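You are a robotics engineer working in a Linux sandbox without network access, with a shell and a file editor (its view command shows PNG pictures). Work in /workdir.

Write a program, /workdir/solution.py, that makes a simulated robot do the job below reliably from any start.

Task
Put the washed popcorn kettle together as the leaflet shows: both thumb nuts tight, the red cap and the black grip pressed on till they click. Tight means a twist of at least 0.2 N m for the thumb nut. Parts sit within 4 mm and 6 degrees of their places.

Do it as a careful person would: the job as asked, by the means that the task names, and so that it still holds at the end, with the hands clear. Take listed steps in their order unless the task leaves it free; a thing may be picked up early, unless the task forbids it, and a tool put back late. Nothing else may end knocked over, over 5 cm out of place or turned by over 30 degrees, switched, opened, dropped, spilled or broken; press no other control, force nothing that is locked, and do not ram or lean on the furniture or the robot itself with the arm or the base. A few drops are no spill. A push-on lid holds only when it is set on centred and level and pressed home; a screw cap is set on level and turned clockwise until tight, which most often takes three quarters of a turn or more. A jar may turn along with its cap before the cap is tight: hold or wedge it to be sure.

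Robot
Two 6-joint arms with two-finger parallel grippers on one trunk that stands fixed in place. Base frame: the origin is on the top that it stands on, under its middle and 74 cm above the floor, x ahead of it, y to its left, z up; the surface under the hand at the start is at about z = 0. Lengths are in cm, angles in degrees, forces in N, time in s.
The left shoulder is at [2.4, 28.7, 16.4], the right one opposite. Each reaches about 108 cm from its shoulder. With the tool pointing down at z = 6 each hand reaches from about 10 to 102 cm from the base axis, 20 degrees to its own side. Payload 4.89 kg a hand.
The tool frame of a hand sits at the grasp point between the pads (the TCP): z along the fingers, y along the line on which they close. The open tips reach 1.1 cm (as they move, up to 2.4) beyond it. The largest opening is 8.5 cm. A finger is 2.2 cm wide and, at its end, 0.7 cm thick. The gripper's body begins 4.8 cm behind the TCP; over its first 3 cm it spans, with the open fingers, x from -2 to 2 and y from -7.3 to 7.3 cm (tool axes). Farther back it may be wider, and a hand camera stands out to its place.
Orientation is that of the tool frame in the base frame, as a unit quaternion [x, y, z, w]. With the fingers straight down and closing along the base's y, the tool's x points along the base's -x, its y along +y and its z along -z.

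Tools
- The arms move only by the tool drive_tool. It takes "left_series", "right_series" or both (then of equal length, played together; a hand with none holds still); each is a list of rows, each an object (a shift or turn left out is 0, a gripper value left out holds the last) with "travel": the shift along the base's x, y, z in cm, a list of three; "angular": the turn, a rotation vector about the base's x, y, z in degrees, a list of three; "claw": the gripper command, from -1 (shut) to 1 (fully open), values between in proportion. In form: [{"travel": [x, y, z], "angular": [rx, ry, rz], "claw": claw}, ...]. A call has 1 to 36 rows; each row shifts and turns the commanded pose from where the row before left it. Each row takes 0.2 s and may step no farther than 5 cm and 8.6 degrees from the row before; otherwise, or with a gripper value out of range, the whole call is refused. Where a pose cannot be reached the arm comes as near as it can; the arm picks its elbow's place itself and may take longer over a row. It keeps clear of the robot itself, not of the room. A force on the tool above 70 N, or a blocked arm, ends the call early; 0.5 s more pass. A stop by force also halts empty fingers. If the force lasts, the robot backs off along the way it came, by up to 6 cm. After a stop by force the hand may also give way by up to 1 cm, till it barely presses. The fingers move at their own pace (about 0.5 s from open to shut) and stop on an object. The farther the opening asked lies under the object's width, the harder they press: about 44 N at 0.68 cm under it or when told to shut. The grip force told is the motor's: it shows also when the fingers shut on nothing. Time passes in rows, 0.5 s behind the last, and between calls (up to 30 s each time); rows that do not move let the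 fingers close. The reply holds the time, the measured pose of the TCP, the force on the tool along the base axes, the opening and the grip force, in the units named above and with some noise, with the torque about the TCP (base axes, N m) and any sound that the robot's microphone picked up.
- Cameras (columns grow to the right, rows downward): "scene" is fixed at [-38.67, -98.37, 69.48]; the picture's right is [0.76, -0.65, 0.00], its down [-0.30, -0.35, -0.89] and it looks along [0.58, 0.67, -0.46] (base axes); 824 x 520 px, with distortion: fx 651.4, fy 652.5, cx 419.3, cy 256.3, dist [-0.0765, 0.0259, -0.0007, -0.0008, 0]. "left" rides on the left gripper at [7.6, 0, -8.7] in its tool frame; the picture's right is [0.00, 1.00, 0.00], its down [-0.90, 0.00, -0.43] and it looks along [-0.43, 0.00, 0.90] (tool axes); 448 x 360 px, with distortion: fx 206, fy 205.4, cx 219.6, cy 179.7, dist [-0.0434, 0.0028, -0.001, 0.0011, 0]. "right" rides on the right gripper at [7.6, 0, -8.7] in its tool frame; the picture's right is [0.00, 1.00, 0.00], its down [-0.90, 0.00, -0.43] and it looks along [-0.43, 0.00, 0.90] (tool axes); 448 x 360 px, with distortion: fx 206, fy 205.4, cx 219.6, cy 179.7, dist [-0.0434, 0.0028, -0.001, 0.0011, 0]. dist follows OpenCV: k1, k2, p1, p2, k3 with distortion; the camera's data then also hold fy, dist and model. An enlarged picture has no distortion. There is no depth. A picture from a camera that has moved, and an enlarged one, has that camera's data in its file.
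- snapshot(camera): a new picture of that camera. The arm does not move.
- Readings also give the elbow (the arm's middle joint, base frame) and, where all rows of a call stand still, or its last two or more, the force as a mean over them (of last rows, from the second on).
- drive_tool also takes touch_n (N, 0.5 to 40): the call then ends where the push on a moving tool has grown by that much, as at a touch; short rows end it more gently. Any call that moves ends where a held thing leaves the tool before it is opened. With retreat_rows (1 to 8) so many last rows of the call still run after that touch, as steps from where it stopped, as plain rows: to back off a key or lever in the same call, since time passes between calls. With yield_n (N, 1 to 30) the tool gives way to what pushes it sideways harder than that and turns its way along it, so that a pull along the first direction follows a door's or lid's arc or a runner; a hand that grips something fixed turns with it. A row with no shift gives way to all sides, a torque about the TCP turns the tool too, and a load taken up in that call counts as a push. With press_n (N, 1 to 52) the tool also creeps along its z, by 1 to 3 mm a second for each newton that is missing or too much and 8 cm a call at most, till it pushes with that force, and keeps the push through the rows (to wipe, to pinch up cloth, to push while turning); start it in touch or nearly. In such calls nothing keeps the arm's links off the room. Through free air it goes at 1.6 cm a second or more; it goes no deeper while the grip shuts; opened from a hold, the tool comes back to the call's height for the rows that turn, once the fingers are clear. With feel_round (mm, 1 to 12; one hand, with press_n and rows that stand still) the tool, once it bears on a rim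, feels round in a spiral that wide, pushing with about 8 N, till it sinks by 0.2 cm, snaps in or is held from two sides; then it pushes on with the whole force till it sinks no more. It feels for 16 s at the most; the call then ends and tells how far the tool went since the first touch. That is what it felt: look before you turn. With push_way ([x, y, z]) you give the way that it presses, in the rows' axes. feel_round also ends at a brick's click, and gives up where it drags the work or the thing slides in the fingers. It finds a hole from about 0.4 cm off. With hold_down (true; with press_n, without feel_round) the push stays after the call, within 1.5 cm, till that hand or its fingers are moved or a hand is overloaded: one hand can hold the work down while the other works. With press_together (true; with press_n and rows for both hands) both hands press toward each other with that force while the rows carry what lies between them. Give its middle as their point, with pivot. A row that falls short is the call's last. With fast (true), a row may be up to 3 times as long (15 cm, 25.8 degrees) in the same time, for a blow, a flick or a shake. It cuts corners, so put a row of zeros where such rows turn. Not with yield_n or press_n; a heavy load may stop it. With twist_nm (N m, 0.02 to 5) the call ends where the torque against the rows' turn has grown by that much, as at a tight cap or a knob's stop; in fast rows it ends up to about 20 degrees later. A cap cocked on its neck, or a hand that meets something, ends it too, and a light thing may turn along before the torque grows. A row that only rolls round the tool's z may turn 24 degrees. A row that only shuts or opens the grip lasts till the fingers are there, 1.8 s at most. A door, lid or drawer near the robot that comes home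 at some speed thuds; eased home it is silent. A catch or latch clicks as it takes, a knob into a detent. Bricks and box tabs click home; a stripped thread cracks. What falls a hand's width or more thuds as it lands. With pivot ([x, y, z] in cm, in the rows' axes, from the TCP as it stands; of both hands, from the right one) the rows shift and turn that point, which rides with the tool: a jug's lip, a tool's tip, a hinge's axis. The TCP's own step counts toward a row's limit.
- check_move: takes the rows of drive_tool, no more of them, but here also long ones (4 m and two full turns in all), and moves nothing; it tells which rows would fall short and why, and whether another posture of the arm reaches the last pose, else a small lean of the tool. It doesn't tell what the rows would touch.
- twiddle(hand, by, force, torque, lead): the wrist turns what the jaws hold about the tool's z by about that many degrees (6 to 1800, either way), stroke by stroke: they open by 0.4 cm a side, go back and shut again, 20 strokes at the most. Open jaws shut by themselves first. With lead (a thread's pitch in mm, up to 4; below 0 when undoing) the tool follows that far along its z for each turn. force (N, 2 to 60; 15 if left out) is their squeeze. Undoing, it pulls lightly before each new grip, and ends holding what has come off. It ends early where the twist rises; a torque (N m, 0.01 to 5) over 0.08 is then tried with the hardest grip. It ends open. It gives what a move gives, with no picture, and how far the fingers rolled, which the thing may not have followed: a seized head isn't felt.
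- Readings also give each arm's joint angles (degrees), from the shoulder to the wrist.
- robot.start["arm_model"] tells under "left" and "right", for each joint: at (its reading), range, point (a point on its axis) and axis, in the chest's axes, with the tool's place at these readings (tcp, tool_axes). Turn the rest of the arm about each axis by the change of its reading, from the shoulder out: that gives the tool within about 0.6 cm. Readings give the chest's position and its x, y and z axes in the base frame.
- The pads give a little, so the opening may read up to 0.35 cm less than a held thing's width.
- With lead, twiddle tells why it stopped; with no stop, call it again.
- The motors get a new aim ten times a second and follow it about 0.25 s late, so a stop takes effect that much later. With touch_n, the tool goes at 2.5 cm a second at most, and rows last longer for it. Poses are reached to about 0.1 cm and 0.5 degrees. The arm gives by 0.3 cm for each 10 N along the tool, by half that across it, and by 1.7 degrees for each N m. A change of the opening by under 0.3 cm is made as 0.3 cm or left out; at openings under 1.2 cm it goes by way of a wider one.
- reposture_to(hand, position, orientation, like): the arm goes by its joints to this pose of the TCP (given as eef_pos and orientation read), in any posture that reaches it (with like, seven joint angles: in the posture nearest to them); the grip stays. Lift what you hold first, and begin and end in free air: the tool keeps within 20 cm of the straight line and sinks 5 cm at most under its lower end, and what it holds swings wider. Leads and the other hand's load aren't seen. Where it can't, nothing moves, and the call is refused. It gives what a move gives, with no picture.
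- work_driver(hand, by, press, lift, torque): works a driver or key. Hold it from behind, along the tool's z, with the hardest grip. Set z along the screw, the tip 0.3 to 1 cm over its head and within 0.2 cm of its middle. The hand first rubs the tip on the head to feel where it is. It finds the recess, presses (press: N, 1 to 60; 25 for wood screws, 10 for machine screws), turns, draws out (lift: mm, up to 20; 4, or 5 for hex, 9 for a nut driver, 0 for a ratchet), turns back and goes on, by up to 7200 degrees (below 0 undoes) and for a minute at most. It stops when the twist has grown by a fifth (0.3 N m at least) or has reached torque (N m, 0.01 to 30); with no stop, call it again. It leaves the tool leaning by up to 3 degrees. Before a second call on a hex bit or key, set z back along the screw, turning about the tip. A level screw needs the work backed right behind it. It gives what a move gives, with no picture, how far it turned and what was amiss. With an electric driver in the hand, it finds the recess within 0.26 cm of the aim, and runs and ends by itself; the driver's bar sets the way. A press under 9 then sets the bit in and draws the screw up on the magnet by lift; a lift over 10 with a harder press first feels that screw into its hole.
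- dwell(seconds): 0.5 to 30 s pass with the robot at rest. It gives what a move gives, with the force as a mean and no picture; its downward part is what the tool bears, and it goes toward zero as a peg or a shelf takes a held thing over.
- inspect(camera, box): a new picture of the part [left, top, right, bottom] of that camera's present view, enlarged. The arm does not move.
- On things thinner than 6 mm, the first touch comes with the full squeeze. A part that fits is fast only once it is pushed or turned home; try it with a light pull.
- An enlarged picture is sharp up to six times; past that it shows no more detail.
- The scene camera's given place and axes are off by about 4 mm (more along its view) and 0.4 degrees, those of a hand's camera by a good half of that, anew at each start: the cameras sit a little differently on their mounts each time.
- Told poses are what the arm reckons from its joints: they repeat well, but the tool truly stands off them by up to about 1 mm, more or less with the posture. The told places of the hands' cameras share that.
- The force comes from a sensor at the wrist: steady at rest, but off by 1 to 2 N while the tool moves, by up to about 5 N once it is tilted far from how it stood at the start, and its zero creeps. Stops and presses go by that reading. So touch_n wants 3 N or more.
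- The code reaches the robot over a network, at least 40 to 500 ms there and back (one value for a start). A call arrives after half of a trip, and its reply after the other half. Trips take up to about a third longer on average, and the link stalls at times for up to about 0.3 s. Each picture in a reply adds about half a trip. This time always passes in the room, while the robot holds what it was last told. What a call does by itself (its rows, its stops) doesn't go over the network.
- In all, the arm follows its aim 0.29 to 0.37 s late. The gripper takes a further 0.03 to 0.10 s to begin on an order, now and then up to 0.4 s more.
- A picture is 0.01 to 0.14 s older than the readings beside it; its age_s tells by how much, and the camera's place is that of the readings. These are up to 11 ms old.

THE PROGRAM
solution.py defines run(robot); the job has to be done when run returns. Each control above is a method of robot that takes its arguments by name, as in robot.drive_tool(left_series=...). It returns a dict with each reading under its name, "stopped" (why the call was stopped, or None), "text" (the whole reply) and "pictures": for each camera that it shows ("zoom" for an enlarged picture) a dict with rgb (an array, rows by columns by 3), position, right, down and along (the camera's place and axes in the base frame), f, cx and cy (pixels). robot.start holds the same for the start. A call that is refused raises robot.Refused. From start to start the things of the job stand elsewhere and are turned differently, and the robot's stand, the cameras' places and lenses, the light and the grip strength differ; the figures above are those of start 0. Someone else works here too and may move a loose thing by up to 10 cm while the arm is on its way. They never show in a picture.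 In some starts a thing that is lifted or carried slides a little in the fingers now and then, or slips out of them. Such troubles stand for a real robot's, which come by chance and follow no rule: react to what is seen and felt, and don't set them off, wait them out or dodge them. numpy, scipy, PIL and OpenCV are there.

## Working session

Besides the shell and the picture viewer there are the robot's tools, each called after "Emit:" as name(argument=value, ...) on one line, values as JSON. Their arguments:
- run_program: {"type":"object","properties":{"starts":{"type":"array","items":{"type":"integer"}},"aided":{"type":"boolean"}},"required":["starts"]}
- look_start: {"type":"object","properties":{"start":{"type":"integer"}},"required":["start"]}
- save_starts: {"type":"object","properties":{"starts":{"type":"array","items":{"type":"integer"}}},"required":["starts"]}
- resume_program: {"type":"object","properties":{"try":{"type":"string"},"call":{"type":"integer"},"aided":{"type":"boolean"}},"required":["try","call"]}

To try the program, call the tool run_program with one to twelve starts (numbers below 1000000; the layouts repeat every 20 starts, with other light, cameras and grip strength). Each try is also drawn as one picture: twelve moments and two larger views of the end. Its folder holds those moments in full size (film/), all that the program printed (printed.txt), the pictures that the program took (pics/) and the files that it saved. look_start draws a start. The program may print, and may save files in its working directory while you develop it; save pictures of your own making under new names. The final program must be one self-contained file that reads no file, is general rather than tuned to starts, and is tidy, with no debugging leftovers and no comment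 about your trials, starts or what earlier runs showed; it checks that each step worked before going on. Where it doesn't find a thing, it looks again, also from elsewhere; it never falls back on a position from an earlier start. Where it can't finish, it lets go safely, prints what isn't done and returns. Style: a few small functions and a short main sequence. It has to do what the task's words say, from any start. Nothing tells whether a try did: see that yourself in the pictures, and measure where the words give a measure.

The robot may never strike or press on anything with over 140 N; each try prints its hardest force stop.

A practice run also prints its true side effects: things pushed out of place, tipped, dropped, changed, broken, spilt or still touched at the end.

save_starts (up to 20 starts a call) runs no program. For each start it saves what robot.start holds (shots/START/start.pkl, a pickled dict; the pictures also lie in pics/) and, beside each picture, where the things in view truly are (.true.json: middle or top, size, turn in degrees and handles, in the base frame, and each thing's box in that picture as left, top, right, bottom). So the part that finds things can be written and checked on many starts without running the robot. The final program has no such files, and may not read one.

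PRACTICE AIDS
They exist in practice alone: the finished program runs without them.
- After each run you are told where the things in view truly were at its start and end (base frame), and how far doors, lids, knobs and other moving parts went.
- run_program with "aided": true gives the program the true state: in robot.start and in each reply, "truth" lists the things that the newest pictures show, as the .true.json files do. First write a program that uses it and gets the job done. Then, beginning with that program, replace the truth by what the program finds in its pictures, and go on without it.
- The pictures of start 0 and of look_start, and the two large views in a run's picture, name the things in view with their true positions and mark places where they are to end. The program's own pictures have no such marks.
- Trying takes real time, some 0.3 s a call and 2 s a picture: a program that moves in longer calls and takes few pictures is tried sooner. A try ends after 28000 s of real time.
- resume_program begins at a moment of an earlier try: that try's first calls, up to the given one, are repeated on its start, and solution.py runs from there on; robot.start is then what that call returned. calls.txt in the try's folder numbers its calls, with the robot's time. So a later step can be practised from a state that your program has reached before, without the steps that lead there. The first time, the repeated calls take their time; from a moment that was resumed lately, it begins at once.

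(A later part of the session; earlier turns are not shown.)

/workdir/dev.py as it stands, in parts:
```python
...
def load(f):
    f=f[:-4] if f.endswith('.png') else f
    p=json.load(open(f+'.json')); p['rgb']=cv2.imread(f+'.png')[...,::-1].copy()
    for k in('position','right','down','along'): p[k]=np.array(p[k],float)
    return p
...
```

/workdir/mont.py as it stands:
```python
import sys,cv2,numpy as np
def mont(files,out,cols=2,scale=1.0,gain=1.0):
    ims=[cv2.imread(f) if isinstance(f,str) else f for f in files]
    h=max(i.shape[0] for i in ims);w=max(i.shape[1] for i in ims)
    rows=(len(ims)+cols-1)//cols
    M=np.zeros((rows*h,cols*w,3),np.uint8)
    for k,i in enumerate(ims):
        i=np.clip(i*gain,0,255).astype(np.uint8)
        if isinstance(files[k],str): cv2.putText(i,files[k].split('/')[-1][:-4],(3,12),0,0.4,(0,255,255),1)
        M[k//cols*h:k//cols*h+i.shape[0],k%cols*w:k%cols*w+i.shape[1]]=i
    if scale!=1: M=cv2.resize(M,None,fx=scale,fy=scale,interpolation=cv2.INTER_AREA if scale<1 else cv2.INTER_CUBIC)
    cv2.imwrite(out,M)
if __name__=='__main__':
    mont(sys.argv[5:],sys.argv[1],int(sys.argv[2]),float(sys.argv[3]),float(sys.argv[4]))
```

View /workdir/start0/pics/000_scene.png

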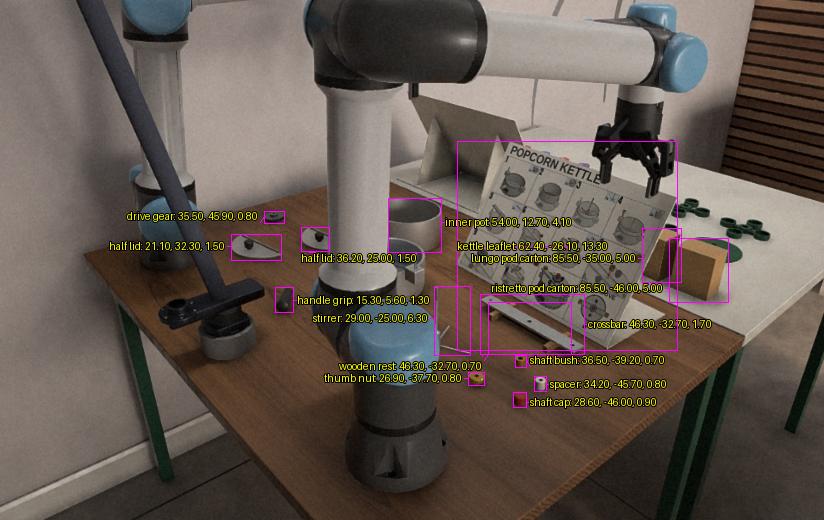

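```bash
cd /workdir && ls runs/022_start49 runs/022_start49/pics | head -80 && cat runs/022_start49/printed.txt | cut -c1-220 | tail -150
```

```text
runs/022_start49:
calls.txt
film
film.png
keep.pkl
pics
printed.txt
solution.py
state_bush.pkl
state_cal.pkl
state_cap.pkl
state_capon.pkl
state_gear.pkl
v_bar_a.png
v_bar_b.png
v_bar_c.png
v_bush_a.png
v_bush_b.png
v_bush_c.png
v_cap_a.png
v_cap_b.png
v_cap_c.png
v_cap_in.png
v_cap_on.png
v_findgrip.png
v_gear_a.png
v_gear_b.png
v_gear_c.png
v_gear_on.png
v_grip_a.png
v_grip_b.png
v_pot_a.png
v_pot_b.png
v_pot_c.png
v_shaft0.png
v_shaft1.png
v_shaft2.png
v_shaft3.png
v_sp0_a.png
v_sp0_b.png
v_sp0_c.png
v_sp1_a.png
v_sp1_b.png
v_sp1_c.png
v_stir_a.png
v_stir_b.png
v_stir_c.png

runs/022_start49/pics:
000_left.json
000_left.png
000_right.json
000_right.png
000_scene.json
000_scene.png
011_zoom.json
011_zoom.png
012_zoom.json
012_zoom.png
013_zoom.json
013_zoom.png
014_zoom.json
014_zoom.png
017_zoom.json
017_zoom.png
018_zoom.json
018_zoom.png
019_zoom.json
019_zoom.png
020_zoom.json
020_zoom.png
024_zoom.json
024_zoom.png
025_zoom.json
025_zoom.png
026_zoom.json
026_zoom.png
027_zoom.json
027_zoom.png
032_zoom.json
   shut [64.42 26.06  8.46] w 0.36 g 43.5 F [-0.1 -0.5  0.3] T [ 0.07 -0.01  0.01] stop: 
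   gripped 0.74 [-0.04  0.    0.    0.    0.    0.01]
   lifted [64.46 26.11 13.4 ] w 0.36 g 43.5 F [-0.4  0.  -4.7] T [-0.11 -0.39  0.  ] stop: 
   held 0.77 [-0.06  0.   -0.07  0.21  0.54 -0.  ] hold [ -0.     7.78   8.47 127.1  127.42   0.18]
   held 0.94 [-0.12  0.04 -0.1   0.3   0.79  0.  ] hold [ -0.     7.78   8.47 127.1  127.42   0.18]
   above [38.95 -3.73 21.67] w 0.36 g 43.3 F [-0.1 -0.1 -4.5] T [-0.29 -0.2   0.01] stop: 
   lowered [38.98 -3.77 10.63] w 0.36 g 43.5 F [ 0.   0.1 -2.6] T [-0.12  0.    0.01] stop: stopped in row 3 (left hand): the force on the tool changed by as much as was asked; the c
   off by [ 0.05 -0.02 -0.02] 
stir left tilt 0 found 0.84 [-0.02  0.01  0.    0.    0.   -0.38]
   down [ 26.12 -21.11  10.02] w 3.01 g 0.1 F [-0.4 -0.2  0.3] T [ 0.05 -0.07  0.01] stop: 
   shut [ 26.12 -21.12  10.03] w 0.79 g 46.7 F [-0.1 -0.3  0.3] T [ 0.03 -0.06  0.  ] stop: 
   gripped 0.94 [ 0.02 -0.01  0.    0.    0.    0.29]
   lifted [ 26.1  -21.07  15.06] w 0.79 g 46.8 F [ 0.3 -0.2 -1.4] T [ 0.05  0.01 -0.01] stop: 
   held 0.87 [ 0.02 -0.02 -0.13  0.67  0.64 -0.22] hold [ -0.01   0.05  10.03  90.65 155.32  -0.7 ]
   held 0.82 [-0.06 -0.1  -0.09 -0.86  0.41  0.22] hold [ -0.01   0.05  10.03  90.65 155.32  -0.7 ]
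   above [35.04  3.04 21.64] w 0.79 g 47.0 F [-0.1 -0.1 -0.3] T [ 0.03 -0.02  0.01] stop: 
   lowered [35.04  3.02 12.54] w 0.79 g 46.7 F [-0.2 -0.5  0.5] T [ 0.05 -0.09  0.  ] stop: stopped in row 32 (left hand): the force on the tool changed by as much as was asked; the 
   off by [ 0.02  0.   -0.08] 
sp0 left tilt 15 found 0.83 [-0.    0.02  0.    0.    0.    0.  ]
   down [ 40.24 -47.     2.93] w 4.0 g 0.0 F [ 0.6 -0.6  0.4] T [0.09 0.06 0.  ] stop: 
   shut [ 40.24 -47.     2.93] w 1.73 g 47.2 F [ 0.6 -0.7  0.4] T [ 0.09  0.07 -0.01] stop: 
   gripped 0.65 [ 0.01 -0.03  0.    0.    0.    0.  ]
   lifted [ 39.76 -45.77   7.74] w 1.73 g 47.2 F [ 0.6 -0.7 -0.2] T [ 0.09  0.07 -0.02] stop: 
   held 0.76 [ 0.26  0.15 -0.11  0.5  -1.18  0.  ] hold [   0.35    0.02    2.94   42.69 -159.6    -5.22]
   held 0.9 [ 0.2   0.11 -0.12  0.17 -1.44  0.01] hold [   0.35    0.02    2.94   42.69 -159.6    -5.22]
   above [35.15 13.82 15.93] w 1.73 g 46.9 F [ 0.2 -0.6  0.4] T [0.1  0.   0.01] stop: 
   hop [0. 0.] -0.66 [35.16 13.82 14.56] w 1.73 g 46.7 F [-0.1 -0.3  0.6] T [ 0.08 -0.02  0.02] stop: 
   seat -0.01 [35.16 13.81 11.91] w 1.73 g 46.5 F [ 0.2 -0.6  1.3] T [ 0.1  -0.04  0.02] stop: stopped in row 10 (left hand): the force on the tool changed by as much as was asked; the 
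sp1 right tilt 0 found 0.9 [-0.08 -0.06  0.    0.    0.    0.  ]
   down [ 36.28 -39.87   2.71] w 4.0 g 0.1 F [-0.4  0.   1. ] T [-0.01 -0.06  0.01] stop: 
   shut [ 36.28 -39.87   2.71] w 1.73 g 47.1 F [-0.9  0.2  1.2] T [-0.04 -0.13 -0.01] stop: 
   gripped 0.71 [0.02 0.01 0.   0.   0.   0.  ]
   lifted [ 36.24 -39.84   7.68] w 1.73 g 46.4 F [-0.3  0.1 -0.1] T [-0.03 -0.04 -0.01] stop: 
   held 0.85 [ 0.11  0.03 -0.14  0.19 -1.1   0.  ] hold [  -0.03    0.02    2.71   46.6  -173.7     0.07]
   held 0.83 [ 0.1   0.04 -0.16  0.03 -0.84 -0.  ] hold [  -0.03    0.02    2.71   46.6  -173.7     0.07]
   above [34.98 -7.54 15.7 ] w 1.73 g 45.7 F [-0.4  0.1  0.7] T [-0.06 -0.06  0.01] stop: 
   hop [0. 0.] -0.67 [34.93 -7.53 14.34] w 1.73 g 47.1 F [0.  0.2 0.9] T [-0.06  0.    0.01] stop: 
   seat -0.03 [34.97 -7.48 11.68] w 1.67 g 46.9 F [-0.4  0.   1. ] T [-0.02 -0.09  0.  ] stop: stopped in row 10 (right hand): the force on the tool changed by as much as was asked; the
   shaft 0.94 [ 0.06 -0.03  2.5   0.    0.   -0.43]
bar right tilt 0 found 1.0 [-0.11 -0.07  0.    0.    0.    0.23]
   down [ 42.49 -27.34   3.3 ] w 5.27 g 0.0 F [-0.1 -0.4  1.1] T [ 0.03 -0.01  0.01] stop: 
   shut [ 42.54 -27.27   3.21] w 3.01 g 46.8 F [-1.2 -0.3  1.1] T [-0.17 -0.1  -0.05] stop: 
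   gripped 0.8 [-0.05  0.04  0.    0.    0.   -0.02]
   lifted [ 42.5  -27.26   8.2 ] w 3.01 g 46.0 F [ 0.  -0.3 -2. ] T [ 0.03 -0.02  0.01] stop: 
   held 0.78 [ 0.03 -0.03 -0.04  0.27  0.15 -0.  ] hold [  -0.05    0.      1.81 -127.04  127.19   -0.36]
   held 0.69 [ 0.03 -0.05 -0.05  0.28  0.05  0.04] hold [  -0.05    0.      1.81 -127.04  127.19   -0.36]
   above [35.    2.8  17.95] w 3.01 g 46.6 F [-0.5  0.2 -1.5] T [-0.04 -0.09  0.  ] stop: 
   hop [0. 0.] -0.71 [34.93  2.8  16.2 ] w 3.01 g 46.2 F [-0.8  0.6 -1.7] T [-0.1  -0.13  0.  ] stop: 
   hop [0. 0.] -0.72 [34.91  2.85 13.41] w 3.01 g 46.3 F [-0.3 -0.3 -1.9] T [ 0.02 -0.06  0.  ] stop: 
   seat -0.03 [34.9   2.85 12.38] w 3.01 g 46.3 F [-0.6  0.4 -1.2] T [-0.03 -0.14 -0.02] stop: stopped in row 5 (right hand): the force on the tool changed by as much as was asked; the 
   TRUTH stirrer [35.0, 2.9, 8.8] 0.0 0 [2.5, 15.0]
   TRUTH crossbar [35.0, 2.9, 10.9] -90.0 0 [10.6, 11.1]
   shaft 0.74 [ 0.03 -0.03  2.5   0.    0.    0.91]
bush right tilt 0 found 0.81 [ 0.06 -0.11  0.    0.    0.    0.  ]
   down [ 47.16 -37.89   2.75] w 4.0 g 0.2 F [-0.5  0.   0.5] T [-0.01 -0.08  0.01] stop: 
   shut [ 47.18 -37.92   2.72] w 1.64 g 46.5 F [-0.2  0.5  0.5] T [-0.11 -0.01 -0.01] stop: 
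   gripped 0.9 [0.01 0.06 0.   0.   0.   0.  ]
   lifted [ 47.15 -37.91   7.71] w 1.64 g 47.3 F [-0.4  0.3 -0.1] T [-0.05 -0.06  0.  ] stop: 
   held 0.93 [-0.04  0.1  -0.12  0.69  0.56  0.  ] hold [  -0.05   -0.02    2.72 -142.55  109.58    0.19]
   held 0.76 [-0.01  0.06 -0.11  0.81 -0.65 -0.  ] hold [  -0.05   -0.02    2.72 -142.55  109.58    0.19]
   above [34.96  2.87 18.84] w 1.64 g 46.6 F [-0.5  0.6  0.7] T [-0.11 -0.09  0.  ] stop: 
   hop [0. 0.] -0.66 [34.94  2.77 17.16] w 1.64 g 47.3 F [0.5 0.1 1.3] T [-0.03  0.06  0.01] stop: 
   seat -0.01 [34.95  2.79 13.81] w 1.64 g 47.2 F [-0.5  0.   1.7] T [ 0.01 -0.12  0.  ] stop: stopped in row 13 (right hand): the force on the tool changed by as much as was asked; the
   TRUTH stirrer [35.0, 2.9, 8.8] 0.0 0 [2.5, 15.0]
   TRUTH shaft bush [35.0, 2.9, 11.8] -52.0 0 [11.1, 12.5]
   shaft 0.89 [ 0.04 -0.03  2.5   0.    0.   -0.11]
== saved bush at call 230
real 371.6209180355072
gear left tilt 0 found 0.85 [ 0.02 -0.01  0.    0.    0.   -0.36]
   down [39.83 42.57  2.21] w 7.27 g 0.0 F [-0.1 -0.6  0.3] T [ 0.12 -0.02  0.01] stop: 
   shut [39.94 42.54  2.22] w 4.97 g 46.7 F [ 0.5 -0.4 -0.1] T [0.08 0.02 0.01] stop: 
   gripped 0.88 [ 0.05 -0.07  0.    0.    0.   -0.56]
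   lifted [39.91 42.54  7.21] w 4.97 g 46.7 F [-0.1 -0.5 -2.3] T [ 0.08 -0.02  0.01] stop: 
   held 0.85 [-0.04  0.   -0.02 -0.26  0.35 -0.01] hold [ -0.01  -0.04   2.22 -47.11 173.62  -0.2 ]
   held 0.77 [-0.05  0.   -0.03 -0.08  0.33 -0.01] hold [ -0.01  -0.04   2.22 -47.11 173.62  -0.2 ]
   above [35.    2.88 18.25] w 4.97 g 46.4 F [-0.1  0.  -1.3] T [ 0.02 -0.01  0.  ] stop: 
   hop [0. 0.] -0.66 [35.01  2.88 16.66] w 4.97 g 46.3 F [-0.3 -0.4 -1.3] T [ 0.08 -0.06  0.01] stop: 
   seat -0.01 [35.01  2.87 14.71] w 4.97 g 45.7 F [0.1 0.  0.5] T [0.02 0.02 0.01] stop: stopped in row 8 (left hand): the force on the tool changed by as much as was asked; the c
   TRUTH stirrer [35.0, 2.9, 8.8] 0.0 0 [2.5, 15.1]
   TRUTH drive gear [35.0, 2.9, 13.3] -90.0 0 [12.5, 14.1]
   shaft 0.93 [-0.01 -0.08  2.51  0.    0.   -0.09]
== saved gear at call 262
cap right tilt 15 found 0.98 [-0.08 -0.02  0.    0.    0.   -0.  ]
   down [ 30.12 -45.42   2.94] w 4.16 g 0.0 F [ 0.1 -0.2 -0.5] T [0.04 0.   0.04] stop: 
   shut [ 30.26 -45.44   2.92] w 2.0 g 46.8 F [-0.7 -0.1 -0.3] T [ 0.01 -0.1   0.04] stop: 
   gripped 0.89 [ 0.05 -0.01  0.    0.    0.   -0.  ]
   lifted [ 31.57 -45.36   7.7 ] w 2.0 g 47.0 F [-1.4  0.4 -0.4] T [-0.05 -0.19  0.04] stop: 
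   held 0.77 [-0.    0.02 -0.01  0.26 -0.19  0.  ] hold [ -0.36  -0.04   2.93 -63.99 153.14  -8.27]
   held 0.97 [-0.01  0.02 -0.    0.21 -0.1  -0.  ] hold [ -0.36  -0.04   2.93 -63.99 153.14  -8.27]
   above [35.15  2.51 18.98] w 2.0 g 46.4 F [0.1 0.2 0.6] T [-0.04  0.    0.02] stop: 
   seat 0.78 [35.15  2.49 17.8 ] w 2.0 g 46.8 F [-0.5  0.2  0.5] T [-0.07 -0.01  0.03] stop: stopped in row 7 (right hand): the force on the tool changed by as much as was asked; the 
   seat 0.73 [35.13  2.48 17.75] w 2.0 g 46.9 F [-0.8 -0.1  0.1] T [-0.08 -0.04  0.  ] stop: stopped in row 3 (right hand): the force on the tool changed by as much as was asked; the 
   seat 0.14 [35.11  2.49 17.16] w 2.0 g 46.9 F [-0.4  0.1  1.7] T [-0.08 -0.05  0.01] stop: stopped in row 4 (right hand): the force on the tool changed by as much as was asked; the 
   seat 0.14 [35.11  2.48 17.16] w 2.0 g 46.5 F [-0.4  0.   2.2] T [-0.07 -0.07  0.01] stop: stopped in row 2 (right hand): the force on the tool changed by as much as was asked; the 
   TRUTH shaft cap [35.1, 3.0, 15.1] -120.0 0 [14.3, 16.0]
== saved capon at call 288
   touch cap [35.    2.89 18.3 ] w 0.0 g 36.9 F [-0.1  0.3  2. ] T [-0.06 -0.01  0.02] stop: stopped in row 9 (right hand): the force on the tool changed by as much as was asked; the 
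   tip z 15.88
   press 10 [35.02  2.92 18.28] w 0.0 g 36.7 F [-1.1 -1.1  8.6] T [-0.07  0.07  0.03] stop: 
      {'stopped': None, 't': 417.0}
   TRUTH kettle shell [32.2, 3.0, 6.2] -90.0 0 [0.0, 12.3]
   press 20 [35.02  2.94 18.26] w 0.0 g 36.8 F [-3.  -2.4 19.8] T [-0.15  0.11  0.02] stop: 
      {'stopped': None, 't': 419.6}
   TRUTH kettle shell [32.2, 3.0, 6.2] -90.0 0 [0.0, 12.3]
   press 30 [34.98  2.92 18.16] w 0.0 g 36.7 F [-5.1 -4.6 29.7] T [-0.24  0.13  0.02] stop: 
      {'stopped': None, 't': 422.1, 'heard': 'snap'}
   TRUTH kettle shell [32.2, 3.0, 6.2] -90.0 0 [0.0, 12.3]
   press 45 [35.    2.93 18.14] w 0.0 g 37.2 F [-6.6 -4.6 45.8] T [-0.27  0.2   0.01] stop: 
      {'stopped': None, 't': 424.7}
   TRUTH kettle shell [32.2, 3.0, 6.2] -90.0 0 [0.0, 12.3]
0.02, -0.67]
left_wrist_torque: [-0.01, -0.02, 0.0]
left_width: 4.97
left_grip_force: 0.1
left_joint angles: [-12.3, -17.8, 0.0, 88.0, 70.2, 89.7, -32.4]
left_elbow: [-6.59, 38.61, 56.91]
right_eef_pos: [35.0, 2.93, 18.14]
right_orientation: [-0.256, 0.967, 0.003, 0.003]
right_force: [-6.6, -4.6, 45.8]
right_mean force: [-6.69, -5.74, 42.96]
right_wrist_torque: [-0.27, 0.2, 0.01]
right_width: 0.0
right_grip_force: 37.2
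right_joint angles: [42.6, 8.0, 0.0, 106.4, 114.8, 89.9, 12.9]
right_elbow: [9.9, -37.52, 58.48]
right joints allow a turn about the tool's z of: [160.0, -180.0]
chest position: [-0.01, -0.01, 16.41]
chest axes: [[1.0, 0.0, 0.0005], [0.0, 1.0, 0.0001], [-0.0005, -0.0001, 1.0]]
   TRUTH stirrer [35.1, 3.0, 8.8] 0.0 0 [2.5, 15.0]
   TRUTH drive gear [35.1, 3.0, 13.3] -90.0 0 [12.5, 14.1]
   TRUTH shaft cap [35.1, 3.0, 15.0] -120.0 0 [14.1, 15.8]
== saved cap at call 312
grip 0.9797297297297297 [ 39.28  50.57   1.08 -89.5  -48.41 -95.31] [np.float64(0.01), np.float64(0.05), np.float64(0.07), np.float64(0.12), np.float64(0.28), np.float64(0.31), np.float64(0.32), np.float64(0.32), np.floa
grip left tilt 4 found 0.74 [-0.    0.    0.02  0.05 -0.    0.  ]
   down [41.7  54.39  3.23] w 4.97 g 0.1 F [-0.1  0.2 -0.3] T [-0.02 -0.02 -0.01] stop: 
   shut [41.76 54.47  3.24] w 2.75 g 46.6 F [-0.3 -0.1  0.6] T [ 0.   -0.06 -0.02] stop: 
   gripped 0.68 [ 0.   -0.01 -0.05  0.84 -0.    0.05]
   lifted [41.6  54.19  8.28] w 2.75 g 46.9 F [ 0.   0.2 -1.4] T [-0.01 -0.01  0.  ] stop: 
   held 0.76 [ 0.06  0.01  0.07 -0.09  0.19 -0.  ] hold [-4.76  0.07  1.89  0.58 90.3  -0.97]
Traceback (most recent call last):
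  File "solution.py", line 816, in run
    t=of(room,GRIP)[0]; find_grip(room,t); pl=lambda a:a.kettle@flat(*PEG,6.5); a=take_(room,t,pl,3.5,'grip'); T=bring_(a,pl(a),3.5,'grip'); T=thread_(a,T,2.53); seat_(a,T); keep(a,t.pose[:3,3],'grip_held'); release_(a);
                                                                                                                 ~~~~~~^^^^^^^^^^^^^^^^^^^^
  File "solution.py", line 731, in bring_
    a.travel(raised(T,rise+2)); a.settle(raised(T,rise)); held_(a,tag+'_c'); st(a,'above'); return T
    ~~~~~~~~^^^^^^^^^^^^^^^^^^
  File "solution.py", line 540, in travel
    raise Trouble(f"the {self.side} arm has no free way")
<run_path>.Trouble: the left arm has no free way
real 585.8171527385712
```

```bash
cd /workdir && python3 -c "
import json
L=json.load(open('layouts.json'))
for k,l in L.items():
    print(k,' '.join('%s(%.0f,%.0f)'%(t['name'].split()[-1][:4],t['c'][0],t['c'][1]) for t in l))
"; ls runs/007_start20; cat runs/007_start20/calls.txt | cut -c1-150 | head -50
```

```text
0 pot(54,13) stir(29,-25) cros(46,-33) spac(34,-46) lid(21,32) spac(17,-18) lid(36,25) bush(36,-39) gear(36,46) nut(27,-38) cap(29,-46) grip(15,6) leaf(62,-26) rest(46,-33) shel(32,-2) nut(10,-32)
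1 pot(54,17) stir(29,-30) cros(46,-32) spac(11,-18) lid(4,17) spac(14,-22) lid(21,16) bush(38,-47) gear(40,43) nut(46,-55) nut(4,-30) cap(20,-45) grip(26,37) leaf(64,-34) rest(46,-32) shel(32,-7)
2 pot(54,27) stir(24,-27) cros(45,-22) spac(4,-26) lid(34,25) spac(37,-26) lid(43,43) bush(23,-47) nut(28,-40) nut(33,-12) cap(34,-42) grip(11,13) leaf(63,-30) rest(45,-22) leaf(89,32) shel(32,3) gear(23,48)
3 pot(57,24) stir(24,-19) cros(43,-26) spac(24,-43) lid(21,30) lid(41,30) bush(14,-28) gear(19,41) nut(36,-22) nut(29,-41) cap(33,-36) grip(37,46) leaf(62,-27) rest(43,-26) shel(32,3) leaf(89,32) spac(9,-9)
4 pot(54,21) stir(22,-35) cros(48,-36) spac(18,-4) lid(11,23) spac(34,-25) lid(35,22) bush(30,-62) gear(38,37) nut(5,-9) nut(28,-47) cap(33,-39) grip(24,17) leaf(64,-34) rest(48,-36) cart(86,-51) shel(32,-7)
5 pot(56,8) stir(22,-41) cros(40,-30) spac(46,-46) lid(7,27) spac(21,-27) lid(27,21) bush(32,-57) gear(40,32) nut(20,-58) nut(28,-27) cap(42,-8) grip(20,39) leaf(60,-25) cart(80,-46) cart(80,-35) rest(40,-30) shel(27,-2) cart(80,-24) leaf(84,27)
6 pot(62,18) stir(26,-34) cros(44,-36) spac(38,-47) spac(50,-50) lid(42,20) bush(18,-49) gear(35,36) nut(55,-8) nut(27,-49) cap(38,-52) grip(25,33) leaf(64,-38) shel(32,-7) rest(44,-36) leaf(89,22) lid(3,14)
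7 pot(59,24) stir(23,-18) cros(45,-28) spac(35,-38) lid(14,28) lid(29,21) bush(50,-0) gear(32,34) nut(38,-20) nut(27,-43) cap(33,-26) grip(38,45) leaf(63,-17) leaf(89,32) rest(45,-28) shel(32,3) spac(12,-30)
8 pot(48,30) stir(21,-32) cros(41,-22) spac(10,-9) lid(6,17) spac(48,-47) lid(28,26) bush(45,-37) gear(23,48) nut(26,-43) nut(29,-14) cap(50,-28) grip(48,48) shel(32,3) rest(41,-22) leaf(64,-27)
9 pot(57,29) stir(26,-21) cros(43,-27) spac(40,-47) lid(16,23) spac(36,-40) lid(31,26) bush(47,-38) gear(40,43) nut(22,-39) cap(30,-46) grip(41,54) leaf(64,-24) rest(43,-27) cart(86,-19) leaf(89,32) nut(12,-21) shel(32,3)
10 pot(55,21) stir(30,-31) cros(46,-32) spac(17,-24) lid(10,12) spac(10,-31) lid(30,15) bush(43,-61) gear(25,35) nut(27,-57) nut(43,-52) grip(38,28) shel(32,-7) leaf(89,22) cap(17,-43) leaf(64,-33) rest(46,-32)
11 pot(59,28) stir(22,-19) cros(43,-25) spac(46,-46) lid(8,14) spac(25,-31) lid(37,32) bush(41,-43) gear(34,46) nut(23,-39) nut(33,-17) cap(30,-35) grip(19,37) leaf(62,-20) leaf(89,32) rest(43,-25) shel(32,3)
12 pot(57,25) stir(19,-20) cros(45,-23) spac(47,2) lid(12,28) spac(36,-20) lid(37,26) bush(37,-29) gear(20,47) nut(30,-41) nut(31,-35) cap(24,-42) grip(38,45) shel(32,3) leaf(63,-24) leaf(89,32) rest(45,-23)
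13 pot(63,13) stir(29,-31) cros(46,-34) spac(38,-58) lid(10,17) spac(28,-44) lid(35,17) bush(14,-48) gear(42,32) nut(12,-16) nut(45,-54) cap(21,-50) grip(20,23) shel(32,-7) leaf(89,22) leaf(62,-29) rest(46,-34)
14 pot(50,9) stir(26,-31) cros(43,-33) lid(10,27) spac(26,-53) lid(24,20) bush(26,-45) gear(32,36) nut(33,-47) nut(9,-14) cap(31,-43) grip(48,29) leaf(84,22) spac(15,-28) leaf(59,-40) rest(43,-33) shel(27,-7) cart(80,-29) cart(80,-40)
15 pot(52,27) stir(31,-26) cros(47,-24) spac(37,-48) lid(24,32) lid(10,22) bush(40,-37) gear(45,44) nut(15,-34) nut(34,-38) grip(28,54) leaf(64,-27) rest(47,-24) shel(32,3) cart(86,-19) leaf(89,32) spac(8,-6) cap(6,-19)
16 pot(51,30) stir(31,-23) cros(46,-24) spac(7,-23) lid(9,15) spac(43,-40) lid(32,26) bush(36,-41) gear(23,45) nut(51,-42) nut(50,-50) cap(10,-14) leaf(64,-25) leaf(89,32) rest(46,-24) shel(32,3) grip(32,41)
17 pot(48,31) stir(26,-20) cros(46,-24) spac(39,-26) lid(8,18) spac(37,-40) lid(30,28) bush(8,-0) gear(19,42) nut(27,-38) cap(33,-39) grip(37,52) rest(46,-24) leaf(64,-24) nut(4,-31) shel(32,3)
18 pot(49,25) stir(24,-23) cros(47,-25) spac(38,-22) lid(15,23) spac(39,-16) lid(30,26) bush(37,-41) gear(19,45) nut(38,-46) nut(26,-37) grip(47,50) leaf(63,-25) rest(47,-25) shel(32,3) leaf(89,32) cap(6,-30)
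19 pot(58,19) stir(26,-26) cros(46,-30) spac(10,-21) lid(20,20) spac(15,-8) lid(37,23) bush(26,-42) nut(32,-40) nut(42,-46) cap(21,-41) grip(37,39) leaf(64,-34) rest(46,-30) shel(32,-2) leaf(89,27) gear(19,45)
calls.txt
film.png
printed.txt
solution.py
survey.pkl
1 1.1 s drive_tool
2 2.4 s drive_tool
3 3.5 s drive_tool
4 5.7 s drive_tool
5 7.2 s drive_tool
6 7.2 s snapshot
7 9.0 s drive_tool
8 9.1 s snapshot
9 10.8 s drive_tool
10 10.8 s snapshot
11 12.4 s drive_tool
12 12.4 s snapshot
13 14.6 s drive_tool
14 14.7 s snapshot
15 16.2 s drive_tool
16 17.7 s drive_tool
17 17.8 s snapshot
18 19.5 s drive_tool
19 19.6 s snapshot
20 21.3 s drive_tool
21 21.4 s snapshot
22 22.9 s drive_tool
23 23.0 s snapshot
24 25.1 s drive_tool
25 25.2 s snapshot
26 26.7 s drive_tool
```

```bash
cd /workdir && sed -n 1,200p runs/007_start20/solution.py | cut -c1-200 | tail -60; python3 - <<'E'
import pickle,numpy as np,cv2
from mont import mont
D=pickle.load(open('runs/007_start21/survey.pkl','rb'))
ims=[]
for d in D[1:]:
    s,p=list(d['pictures'].items())[0]; ims.append(p['rgb'][...,::-1].copy()); print(s,p['position'],p['along'],p['right'])
mont(ims,'/tmp/m.png',4,1.0,1.3)
E
```

```text
import numpy as np, cv2, pickle
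from scipy.spatial.transform import Rotation as Rot
DOWN=Rot.from_quat([0,1,0,0])
def yawed(yaw,tilt=0):
    return Rot.from_euler('z',yaw,degrees=True)*Rot.from_euler('y',tilt,degrees=True)*DOWN
class Arm:
    def __init__(s,robot,side):
        s.robot,s.side=robot,side; s.take(robot.start)
    def take(s,r):
        s.r=r; s.p=np.array(r[s.side+'_eef_pos'],float); s.R=Rot.from_quat(r[s.side+'_orientation'])
        s.w=r[s.side+'_width']; s.f=np.array(r[s.side+'_force']); s.q=r[s.side+'_joint angles']
        return r
    def drive(s,rows,**k):
        return s.take(s.robot.drive_tool(**{s.side+'_series':rows},**k))
    def rows(s,p,R=None,step=4,ang=8,claw=None):
        d=np.array(p,float)-s.p
        rv=np.zeros(3) if R is None else (R*s.R.inv()).as_rotvec(degrees=True)
        n=max(1,int(np.ceil(max(np.linalg.norm(d)/step,np.linalg.norm(rv)/ang))))
        row={'travel':list(map(float,d/n)),'angular':list(map(float,rv/n))}
        if claw is not None: row['claw']=claw
        return [row]*n
    def go(s,p,R=None,step=4,ang=8,claw=None,**k):
        rows=s.rows(p,R,step,ang,claw)
        for i in range(0,len(rows),36):
            r=s.drive(rows[i:i+36],**k)
            if r['stopped']: print('STOP',r['stopped']); break
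        return r
    def snap(s): return s.robot.snapshot(camera=s.side)
    def zoom(s,box): return s.robot.inspect(camera=s.side,box=box)
    def cam(s):
        return s.p+s.R.apply([7.6,0,-8.7]), s.R.apply([[0,1,0],[-.9026,0,-.4305],[-.4305,0,.9026]])
    def zoom_at(s,P,z=4):
        c,A=s.cam(); v=A@(np.array(P)-c); u=219.6+206*v[0]/v[2]; w=179.7+206*v[1]/v[2]
        u=np.clip(u,224/z,448-224/z); w=np.clip(w,180/z,360-180/z)
        return s.zoom([int(u-224/z),int(w-180/z),int(u+224/z),int(w+180/z)])

def scene_zoom(robot,P,z=6):
    p=robot.start['pictures']['scene']; v=np.array([p['right'],p['down'],p['along']])@(np.array(P)-p['position'])
    u=p['cx']+p['f']*v[0]/v[2]; w=p['cy']+p['f']*v[1]/v[2]
    u=np.clip(u,412/z,824-412/z); w=np.clip(w,260/z,520-260/z)
    return robot.inspect(camera='scene',box=[int(u-412/z),int(w-260/z),int(u+412/z),int(w+260/z)])
def run(robot):
    L,R=Arm(robot,'left'),Arm(robot,'right')
    out=[robot.start]
    L.go([L.p[0],L.p[1],42]); R.go([R.p[0],R.p[1],42])
    R.go([45,-40,42]); L.go([45,35,42])
    for a,s in ((R,-1),(L,1)):
        for p,t in (([40,s*38,38],25),([38,s*28,24],50),([42,s*16,36],25),([56,s*16,40],25),([56,s*42,40],25)):
            a.go(p,yawed(0,t)); out.append(a.snap())
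        a.go([45,s*40,42],yawed(0))
    pickle.dump(out,open('survey.pkl','wb'))
right [ 36.87 -38.02  48.98] [ 0.0136  0.0046 -0.9999] [-7.0e-04  1.0e+00  4.5e-03]
right [ 39.89 -27.87  35.18] [-0.4206 -0.0057 -0.9072] [-8.0e-04  1.0e+00 -5.9e-03]
right [ 38.97 -15.98  46.98] [ 0.0055  0.0022 -1.    ] [-0.0016  1.      0.0022]
right [ 52.92 -15.99  50.81] [ 0.012  -0.0031 -0.9999] [-8.0e-04  1.0e+00 -3.1e-03]
right [ 52.96 -42.01  50.98] [ 0.0071  0.0048 -1.    ] [0.0086 0.9999 0.0048]
left [36.9  37.98 49.18] [ 0.0094  0.0042 -0.9999] [9.0e-04 1.0e+00 4.3e-03]
left [39.95 27.99 35.32] [-4.205e-01  2.000e-04 -9.073e-01] [-3.e-04  1.e+00  4.e-04]
left [38.94 15.91 47.18] [ 0.0096  0.0045 -0.9999] [0.005  1.     0.0045]
left [52.79 16.06 51.09] [ 0.0093 -0.0013 -1.    ] [-0.0023  1.     -0.0014]
left [52.93 39.05 51.19] [ 0.0093 -0.0071 -0.9999] [-0.003   1.     -0.0071]
```

View /tmp/m.png

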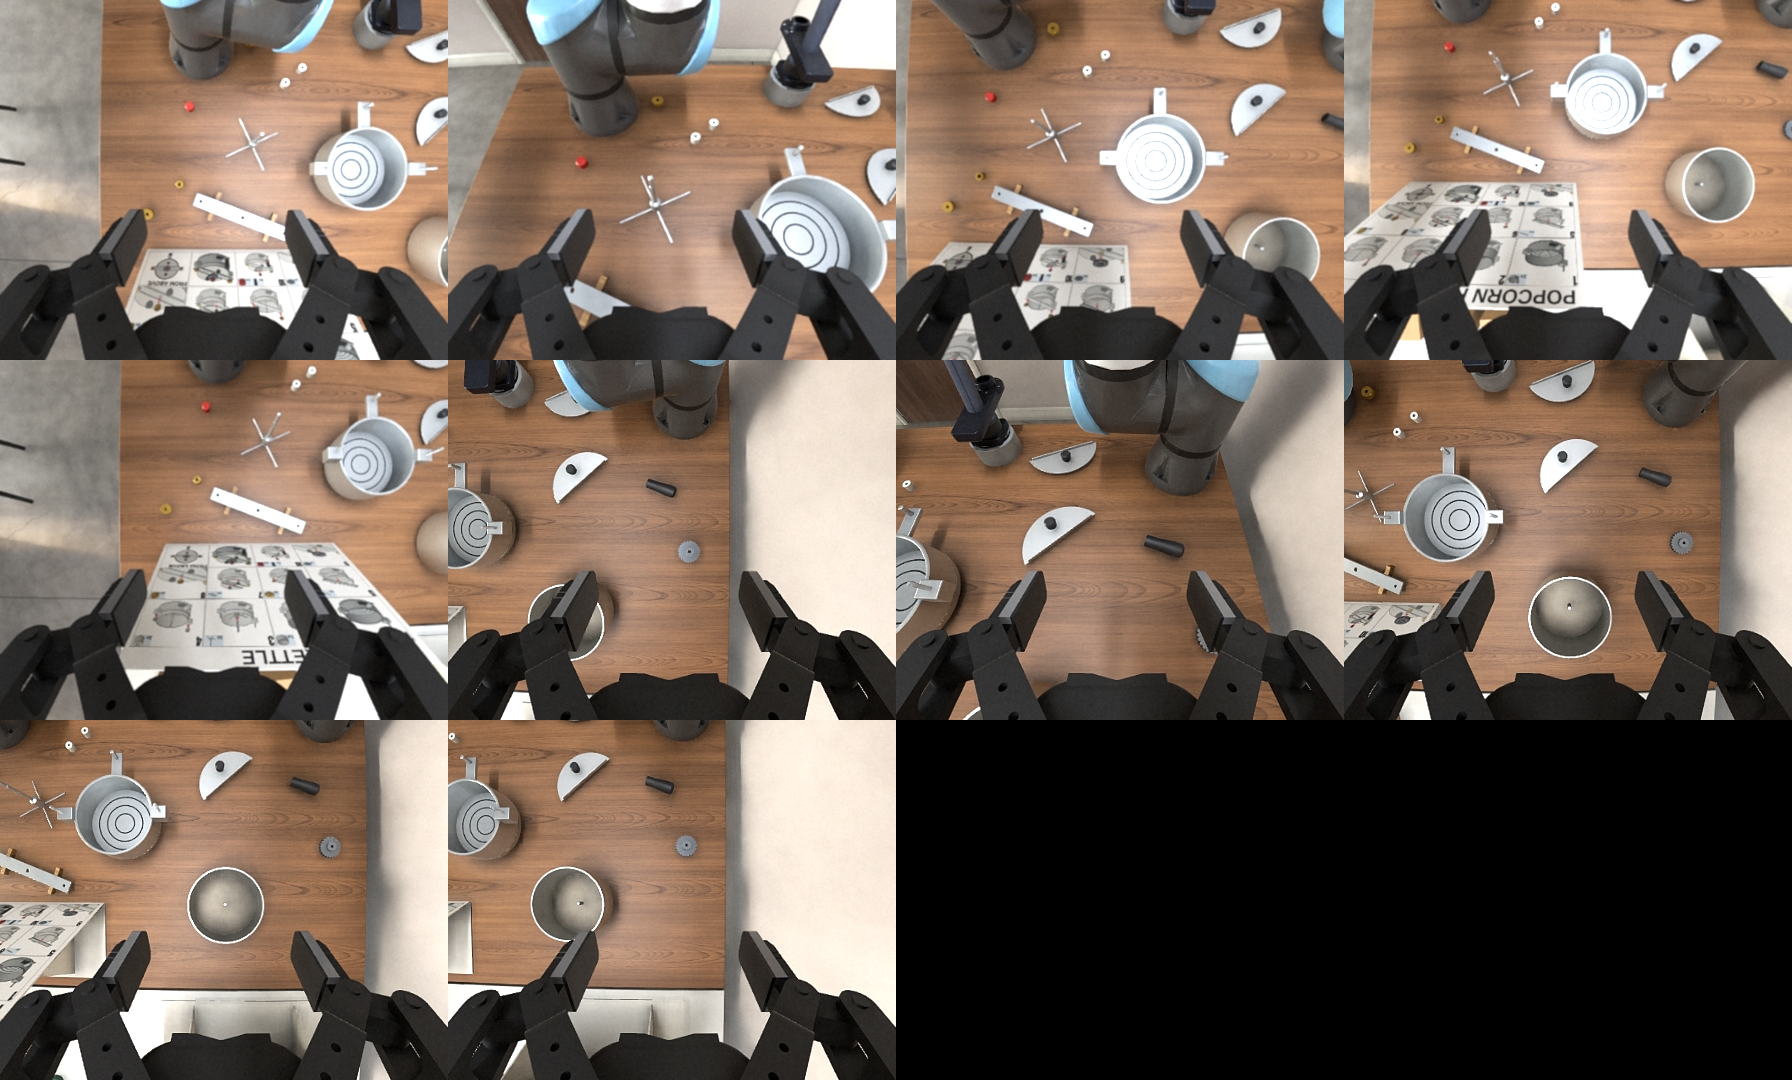

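```bash
cd /workdir && grep -h -i -A1 "twiddl\|TRUTH thumb\|lid" runs/01[789]_start56/printed.txt runs/02[01]_start56/printed.txt | cut -c1-330 | head -90; python3 -c "
import json
L=json.load(open('layouts.json'))
for n in ('kettle leaflet','kettle shell','crossbar','wooden rest'): print(n,[t['yaw'] for l in L.values() for t in l if t['name']==n])
print(set(t['name'] for l in L.values() for t in l))"
```

```text
   #218 twiddle {'hand': 'right', 'by': 1800, 'force': 15, 'torque': 0.3, 'lead': 1.0} -> t: 473.4 | left_eef_pos: [41.89, 36.03, 46.04] | left_orientation: [0.174, 0.985, 0.0, 0.001] | left_force: [1.1, 0.6, -0.2] | left_mean force: [1.02, 0.56, -0.41] | left_wrist_torque: [-0.08, 0.18, 0.01] | left_width: 1.79 | left_grip_forc
   twiddled [34.91 -7.39 14.2 ] w 3.84 g 0.2 F [ 1.5  0.9 -0.7] T [-0.12  0.2  -0.01] stop: 
   TRUTH thumb nut [34.9, -7.4, 12.1] -157.0 0 [11.4, 12.9]
--
   twiddled 0.22 [34.94 -7.47 14.15] w 3.89 g 0.1 F [ 1.4  0.4 -0.2] T [-0.04  0.2  -0.01] stop: 
     {'stopped': None, 't': 473.4, 'fingers rolled': 1120.0, 'strokes': 7, 'pictures': {}}
   twiddled 0.03 [34.85 -7.52 13.96] w 3.89 g 0.0 F [1.5 0.1 0.1] T [ 0.    0.21 -0.02] stop: 
     {'stopped': None, 't': 534.8, 'fingers rolled': 900.0, 'strokes': 6, 'pictures': {}}
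   TRUTH thumb nut [34.9, -7.5, 11.9] 32.0 0 [11.1, 12.6]
   TRUTH thumb nut [49.7, -49.5, 0.8] 130.0 0 [0.0, 1.5]
nut right tilt 0 found 0.66 [-0.03  0.    0.    0.    0.    0.  ]
--
   twiddled 0.26 [35.07 13.37 14.19] w 3.89 g 0.1 F [ 1.  -0.3 -0.4] T [ 0.03  0.14 -0.02] stop: 
     {'stopped': None, 't': 643.3, 'fingers rolled': 1060.0, 'strokes': 7, 'pictures': {}}
   twiddled 0.12 [35.05 13.41 14.05] w 3.89 g 0.1 F [ 1.8  0.1 -0.7] T [-0.01  0.25 -0.02] stop: 
     {'stopped': None, 't': 704.1, 'fingers rolled': 900.0, 'strokes': 6, 'pictures': {}}
   twiddled 0.07 [35.05 13.36 14.  ] w 3.92 g 0.1 F [ 1.4  0.1 -1.1] T [-0.01  0.2  -0.03] stop: the twist at the wrist rose to the torque asked for
     {'stopped': 'the twist at the wrist rose to the torque asked for', 't': 738.2, 'fingers rolled': 202.0, 'strokes': 4, 'pictures': {}}
   TRUTH thumb nut [34.9, -7.4, 11.9] 32.0 0 [11.1, 12.6]
   TRUTH thumb nut [35.0, 13.4, 11.8] -170.0 0 [11.1, 12.6]
== saved nuts at call 250
lid0 right tilt 30 found 0.91 [ 0.04  0.07  0.    0.    0.   -0.39]
   down [10.06 14.79  4.17] w 4.31 g 0.0 F [ 1.1  0.6 -1. ] T [-0.02  0.22  0.03] stop: 
--
   TRUTH half lid [39.9, 2.9, 11.2] 90.0 0 [9.7, 12.7]
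   TRUTH half lid [32.3, 26.3, 1.5] -84.0 0 [0.0, 3.0]
== saved lid0 at call 272
lid1 left tilt 0 found 0.98 [-0.03  0.09  0.    0.    0.   -0.31]
   down [32.31 26.26  4.03] w 4.4 g 0.2 F [0.8 0.5 0.2] T [-0.08  0.12  0.02] stop: 
--
   TRUTH half lid [39.9, 2.9, 11.2] 90.0 0 [9.7, 12.7]
   TRUTH half lid [30.1, 3.0, 11.2] -91.0 0 [9.7, 12.7]
== saved lid1 at call 298
kettle leaflet [-92.0, -90.0, -92.0, -95.0, -90.0, -90.0, -89.0, -89.0, -88.0, -90.0, -91.0, -82.0, -92.0, -95.0, -92.0, -90.0, -88.0, -90.0, -89.0, -90.0]
kettle shell [-90.0, -90.0, -90.0, -90.0, -90.0, -90.0, -90.0, -90.0, -90.0, -90.0, -90.0, -90.0, -90.0, -90.0, -90.0, -90.0, -90.0, -90.0, -90.0, -90.0]
crossbar [-91.0, -111.0, -85.0, -88.0, -95.0, -90.0, -82.0, -87.0, -72.0, -89.0, -74.0, -84.0, -85.0, -90.0, -89.0, -85.0, -90.0, -90.0, -83.0, -91.0]
wooden rest [-91.0, -111.0, -85.0, -88.0, -95.0, -90.0, -82.0, -87.0, -72.0, -89.0, -74.0, -84.0, -85.0, -90.0, -89.0, -85.0, -90.0, -90.0, -83.0, -91.0]
{'kettle leaflet', 'stirrer', 'drive gear', 'spacer', 'pod stand leaflet', 'kettle shell', 'ristretto pod carton', 'shaft bush', 'inner pot', 'thumb nut', 'lungo pod carton', 'crossbar', 'shaft cap', 'decaf pod carton', 'half lid', 'handle grip', 'wooden rest'}
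```

```bash
cd /workdir && grep -h -i "check_move\|fall short\|in reach" -r runs/*/printed.txt | cut -c1-500 | sort | uniq -c | sort -rn | head -12; cat runs/022_start49/pics/011_zoom.json | head -50; python3 -c "
import pickle
D=pickle.load(open('/workdir/runs/007_start21/survey.pkl','rb'))
print(D[0].keys()); print(D[1]['truth'][:3])"
```

```text
      1 {'stopped': None, 'every row is in reach': '', 'pictures': {}}
      1 9.9 -32 right right hand would fall short: row 2, 3 (row 2: the arm can't take that pose from this posture; short by 4.0 cm and 0.0 degrees; no clear posture reaches the last pose from here)
      1 9.9 -32 left left hand would fall short: row 2, 3 (row 2: the arm would meet the other arm; short by 12.3 cm and 0.0 degrees; no clear posture reaches the last pose from here)
      1 8 -9 right every row is in reach
      1 8 -9 left every row is in reach
      1 4.4 17 right right hand would fall short: row 2, 3 (row 2: the arm would meet the other arm; short by 8.0 cm and 0.0 degrees; no clear posture reaches the last pose from here; it does with the tool turned by [11.0, 11.0, 0.0] degrees about the base axes)
      1 4.4 17 left every row is in reach
      1 4 -26 right right hand would fall short: row 3 (row 3: the arm would meet the robot's body; short by 21.2 cm and 0.0 degrees; no clear posture reaches the last pose from here; it does with the tool turned by [-30.0, 0.0, 0.0] degrees about the base axes)
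      1 4 -26 left left hand would fall short: row 2, 3 (row 2: the arm would meet the other arm; short by 16.7 cm and 0.0 degrees; no clear posture reaches the last pose from here; it does with the tool turned by [-21.0, -21.0, 0.0] degrees about the base axes)
      1 30 -30 right every row is in reach
      1 30 -30 left every row is in reach
      1 25 -35 right right hand would fall short: row 3 (row 3: the arm would meet the robot's body; short by 10.4 cm and 0.0 degrees; no clear posture reaches the last pose from here; it does with the tool turned by [-11.0, 11.0, 0.0] degrees about the base axes)
{"position": [27.62, 3.06, 25.56], "right": [-0.0012, 1.0, -0.0028], "down": [0.9032, 0.0022, 0.4291], "along": [0.4291, -0.002, -0.9032], "f": 610.5, "cx": 223.1, "cy": 285.4, "age_s": 0.079}dict_keys(['stopped', 'text', 't', 'left_eef_pos', 'left_orientation', 'left_force', 'left_wrist_torque', 'left_width', 'left_grip_force', 'left_joint angles', 'left_elbow', 'right_eef_pos', 'right_orientation', 'right_force', 'right_wrist_torque', 'right_width', 'right_grip_force', 'right_joint angles', 'right_elbow', 'chest position', 'chest axes', 'truth', 'pictures', 'arm_model'])
[{'name': 'inner pot', 'centre': [54.5, 17.1, 4.1], 'size': [16.0, 16.0, 8.2], 'yaw': -172.0, 'tilt': 0, 'foot_top_z': [0.0, 8.2]}, {'name': 'stirrer', 'centre': [29.0, -30.0, 6.3], 'size': [13.6, 13.6, 12.5], 'yaw': -65.0, 'tilt': 0, 'foot_top_z': [0.0, 12.5]}, {'name': 'crossbar', 'centre': [46.2, -32.3, 1.7], 'size': [23.6, 3.0, 0.5], 'yaw': -111.0, 'tilt': 0, 'foot_top_z': [1.4, 1.9]}]
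```

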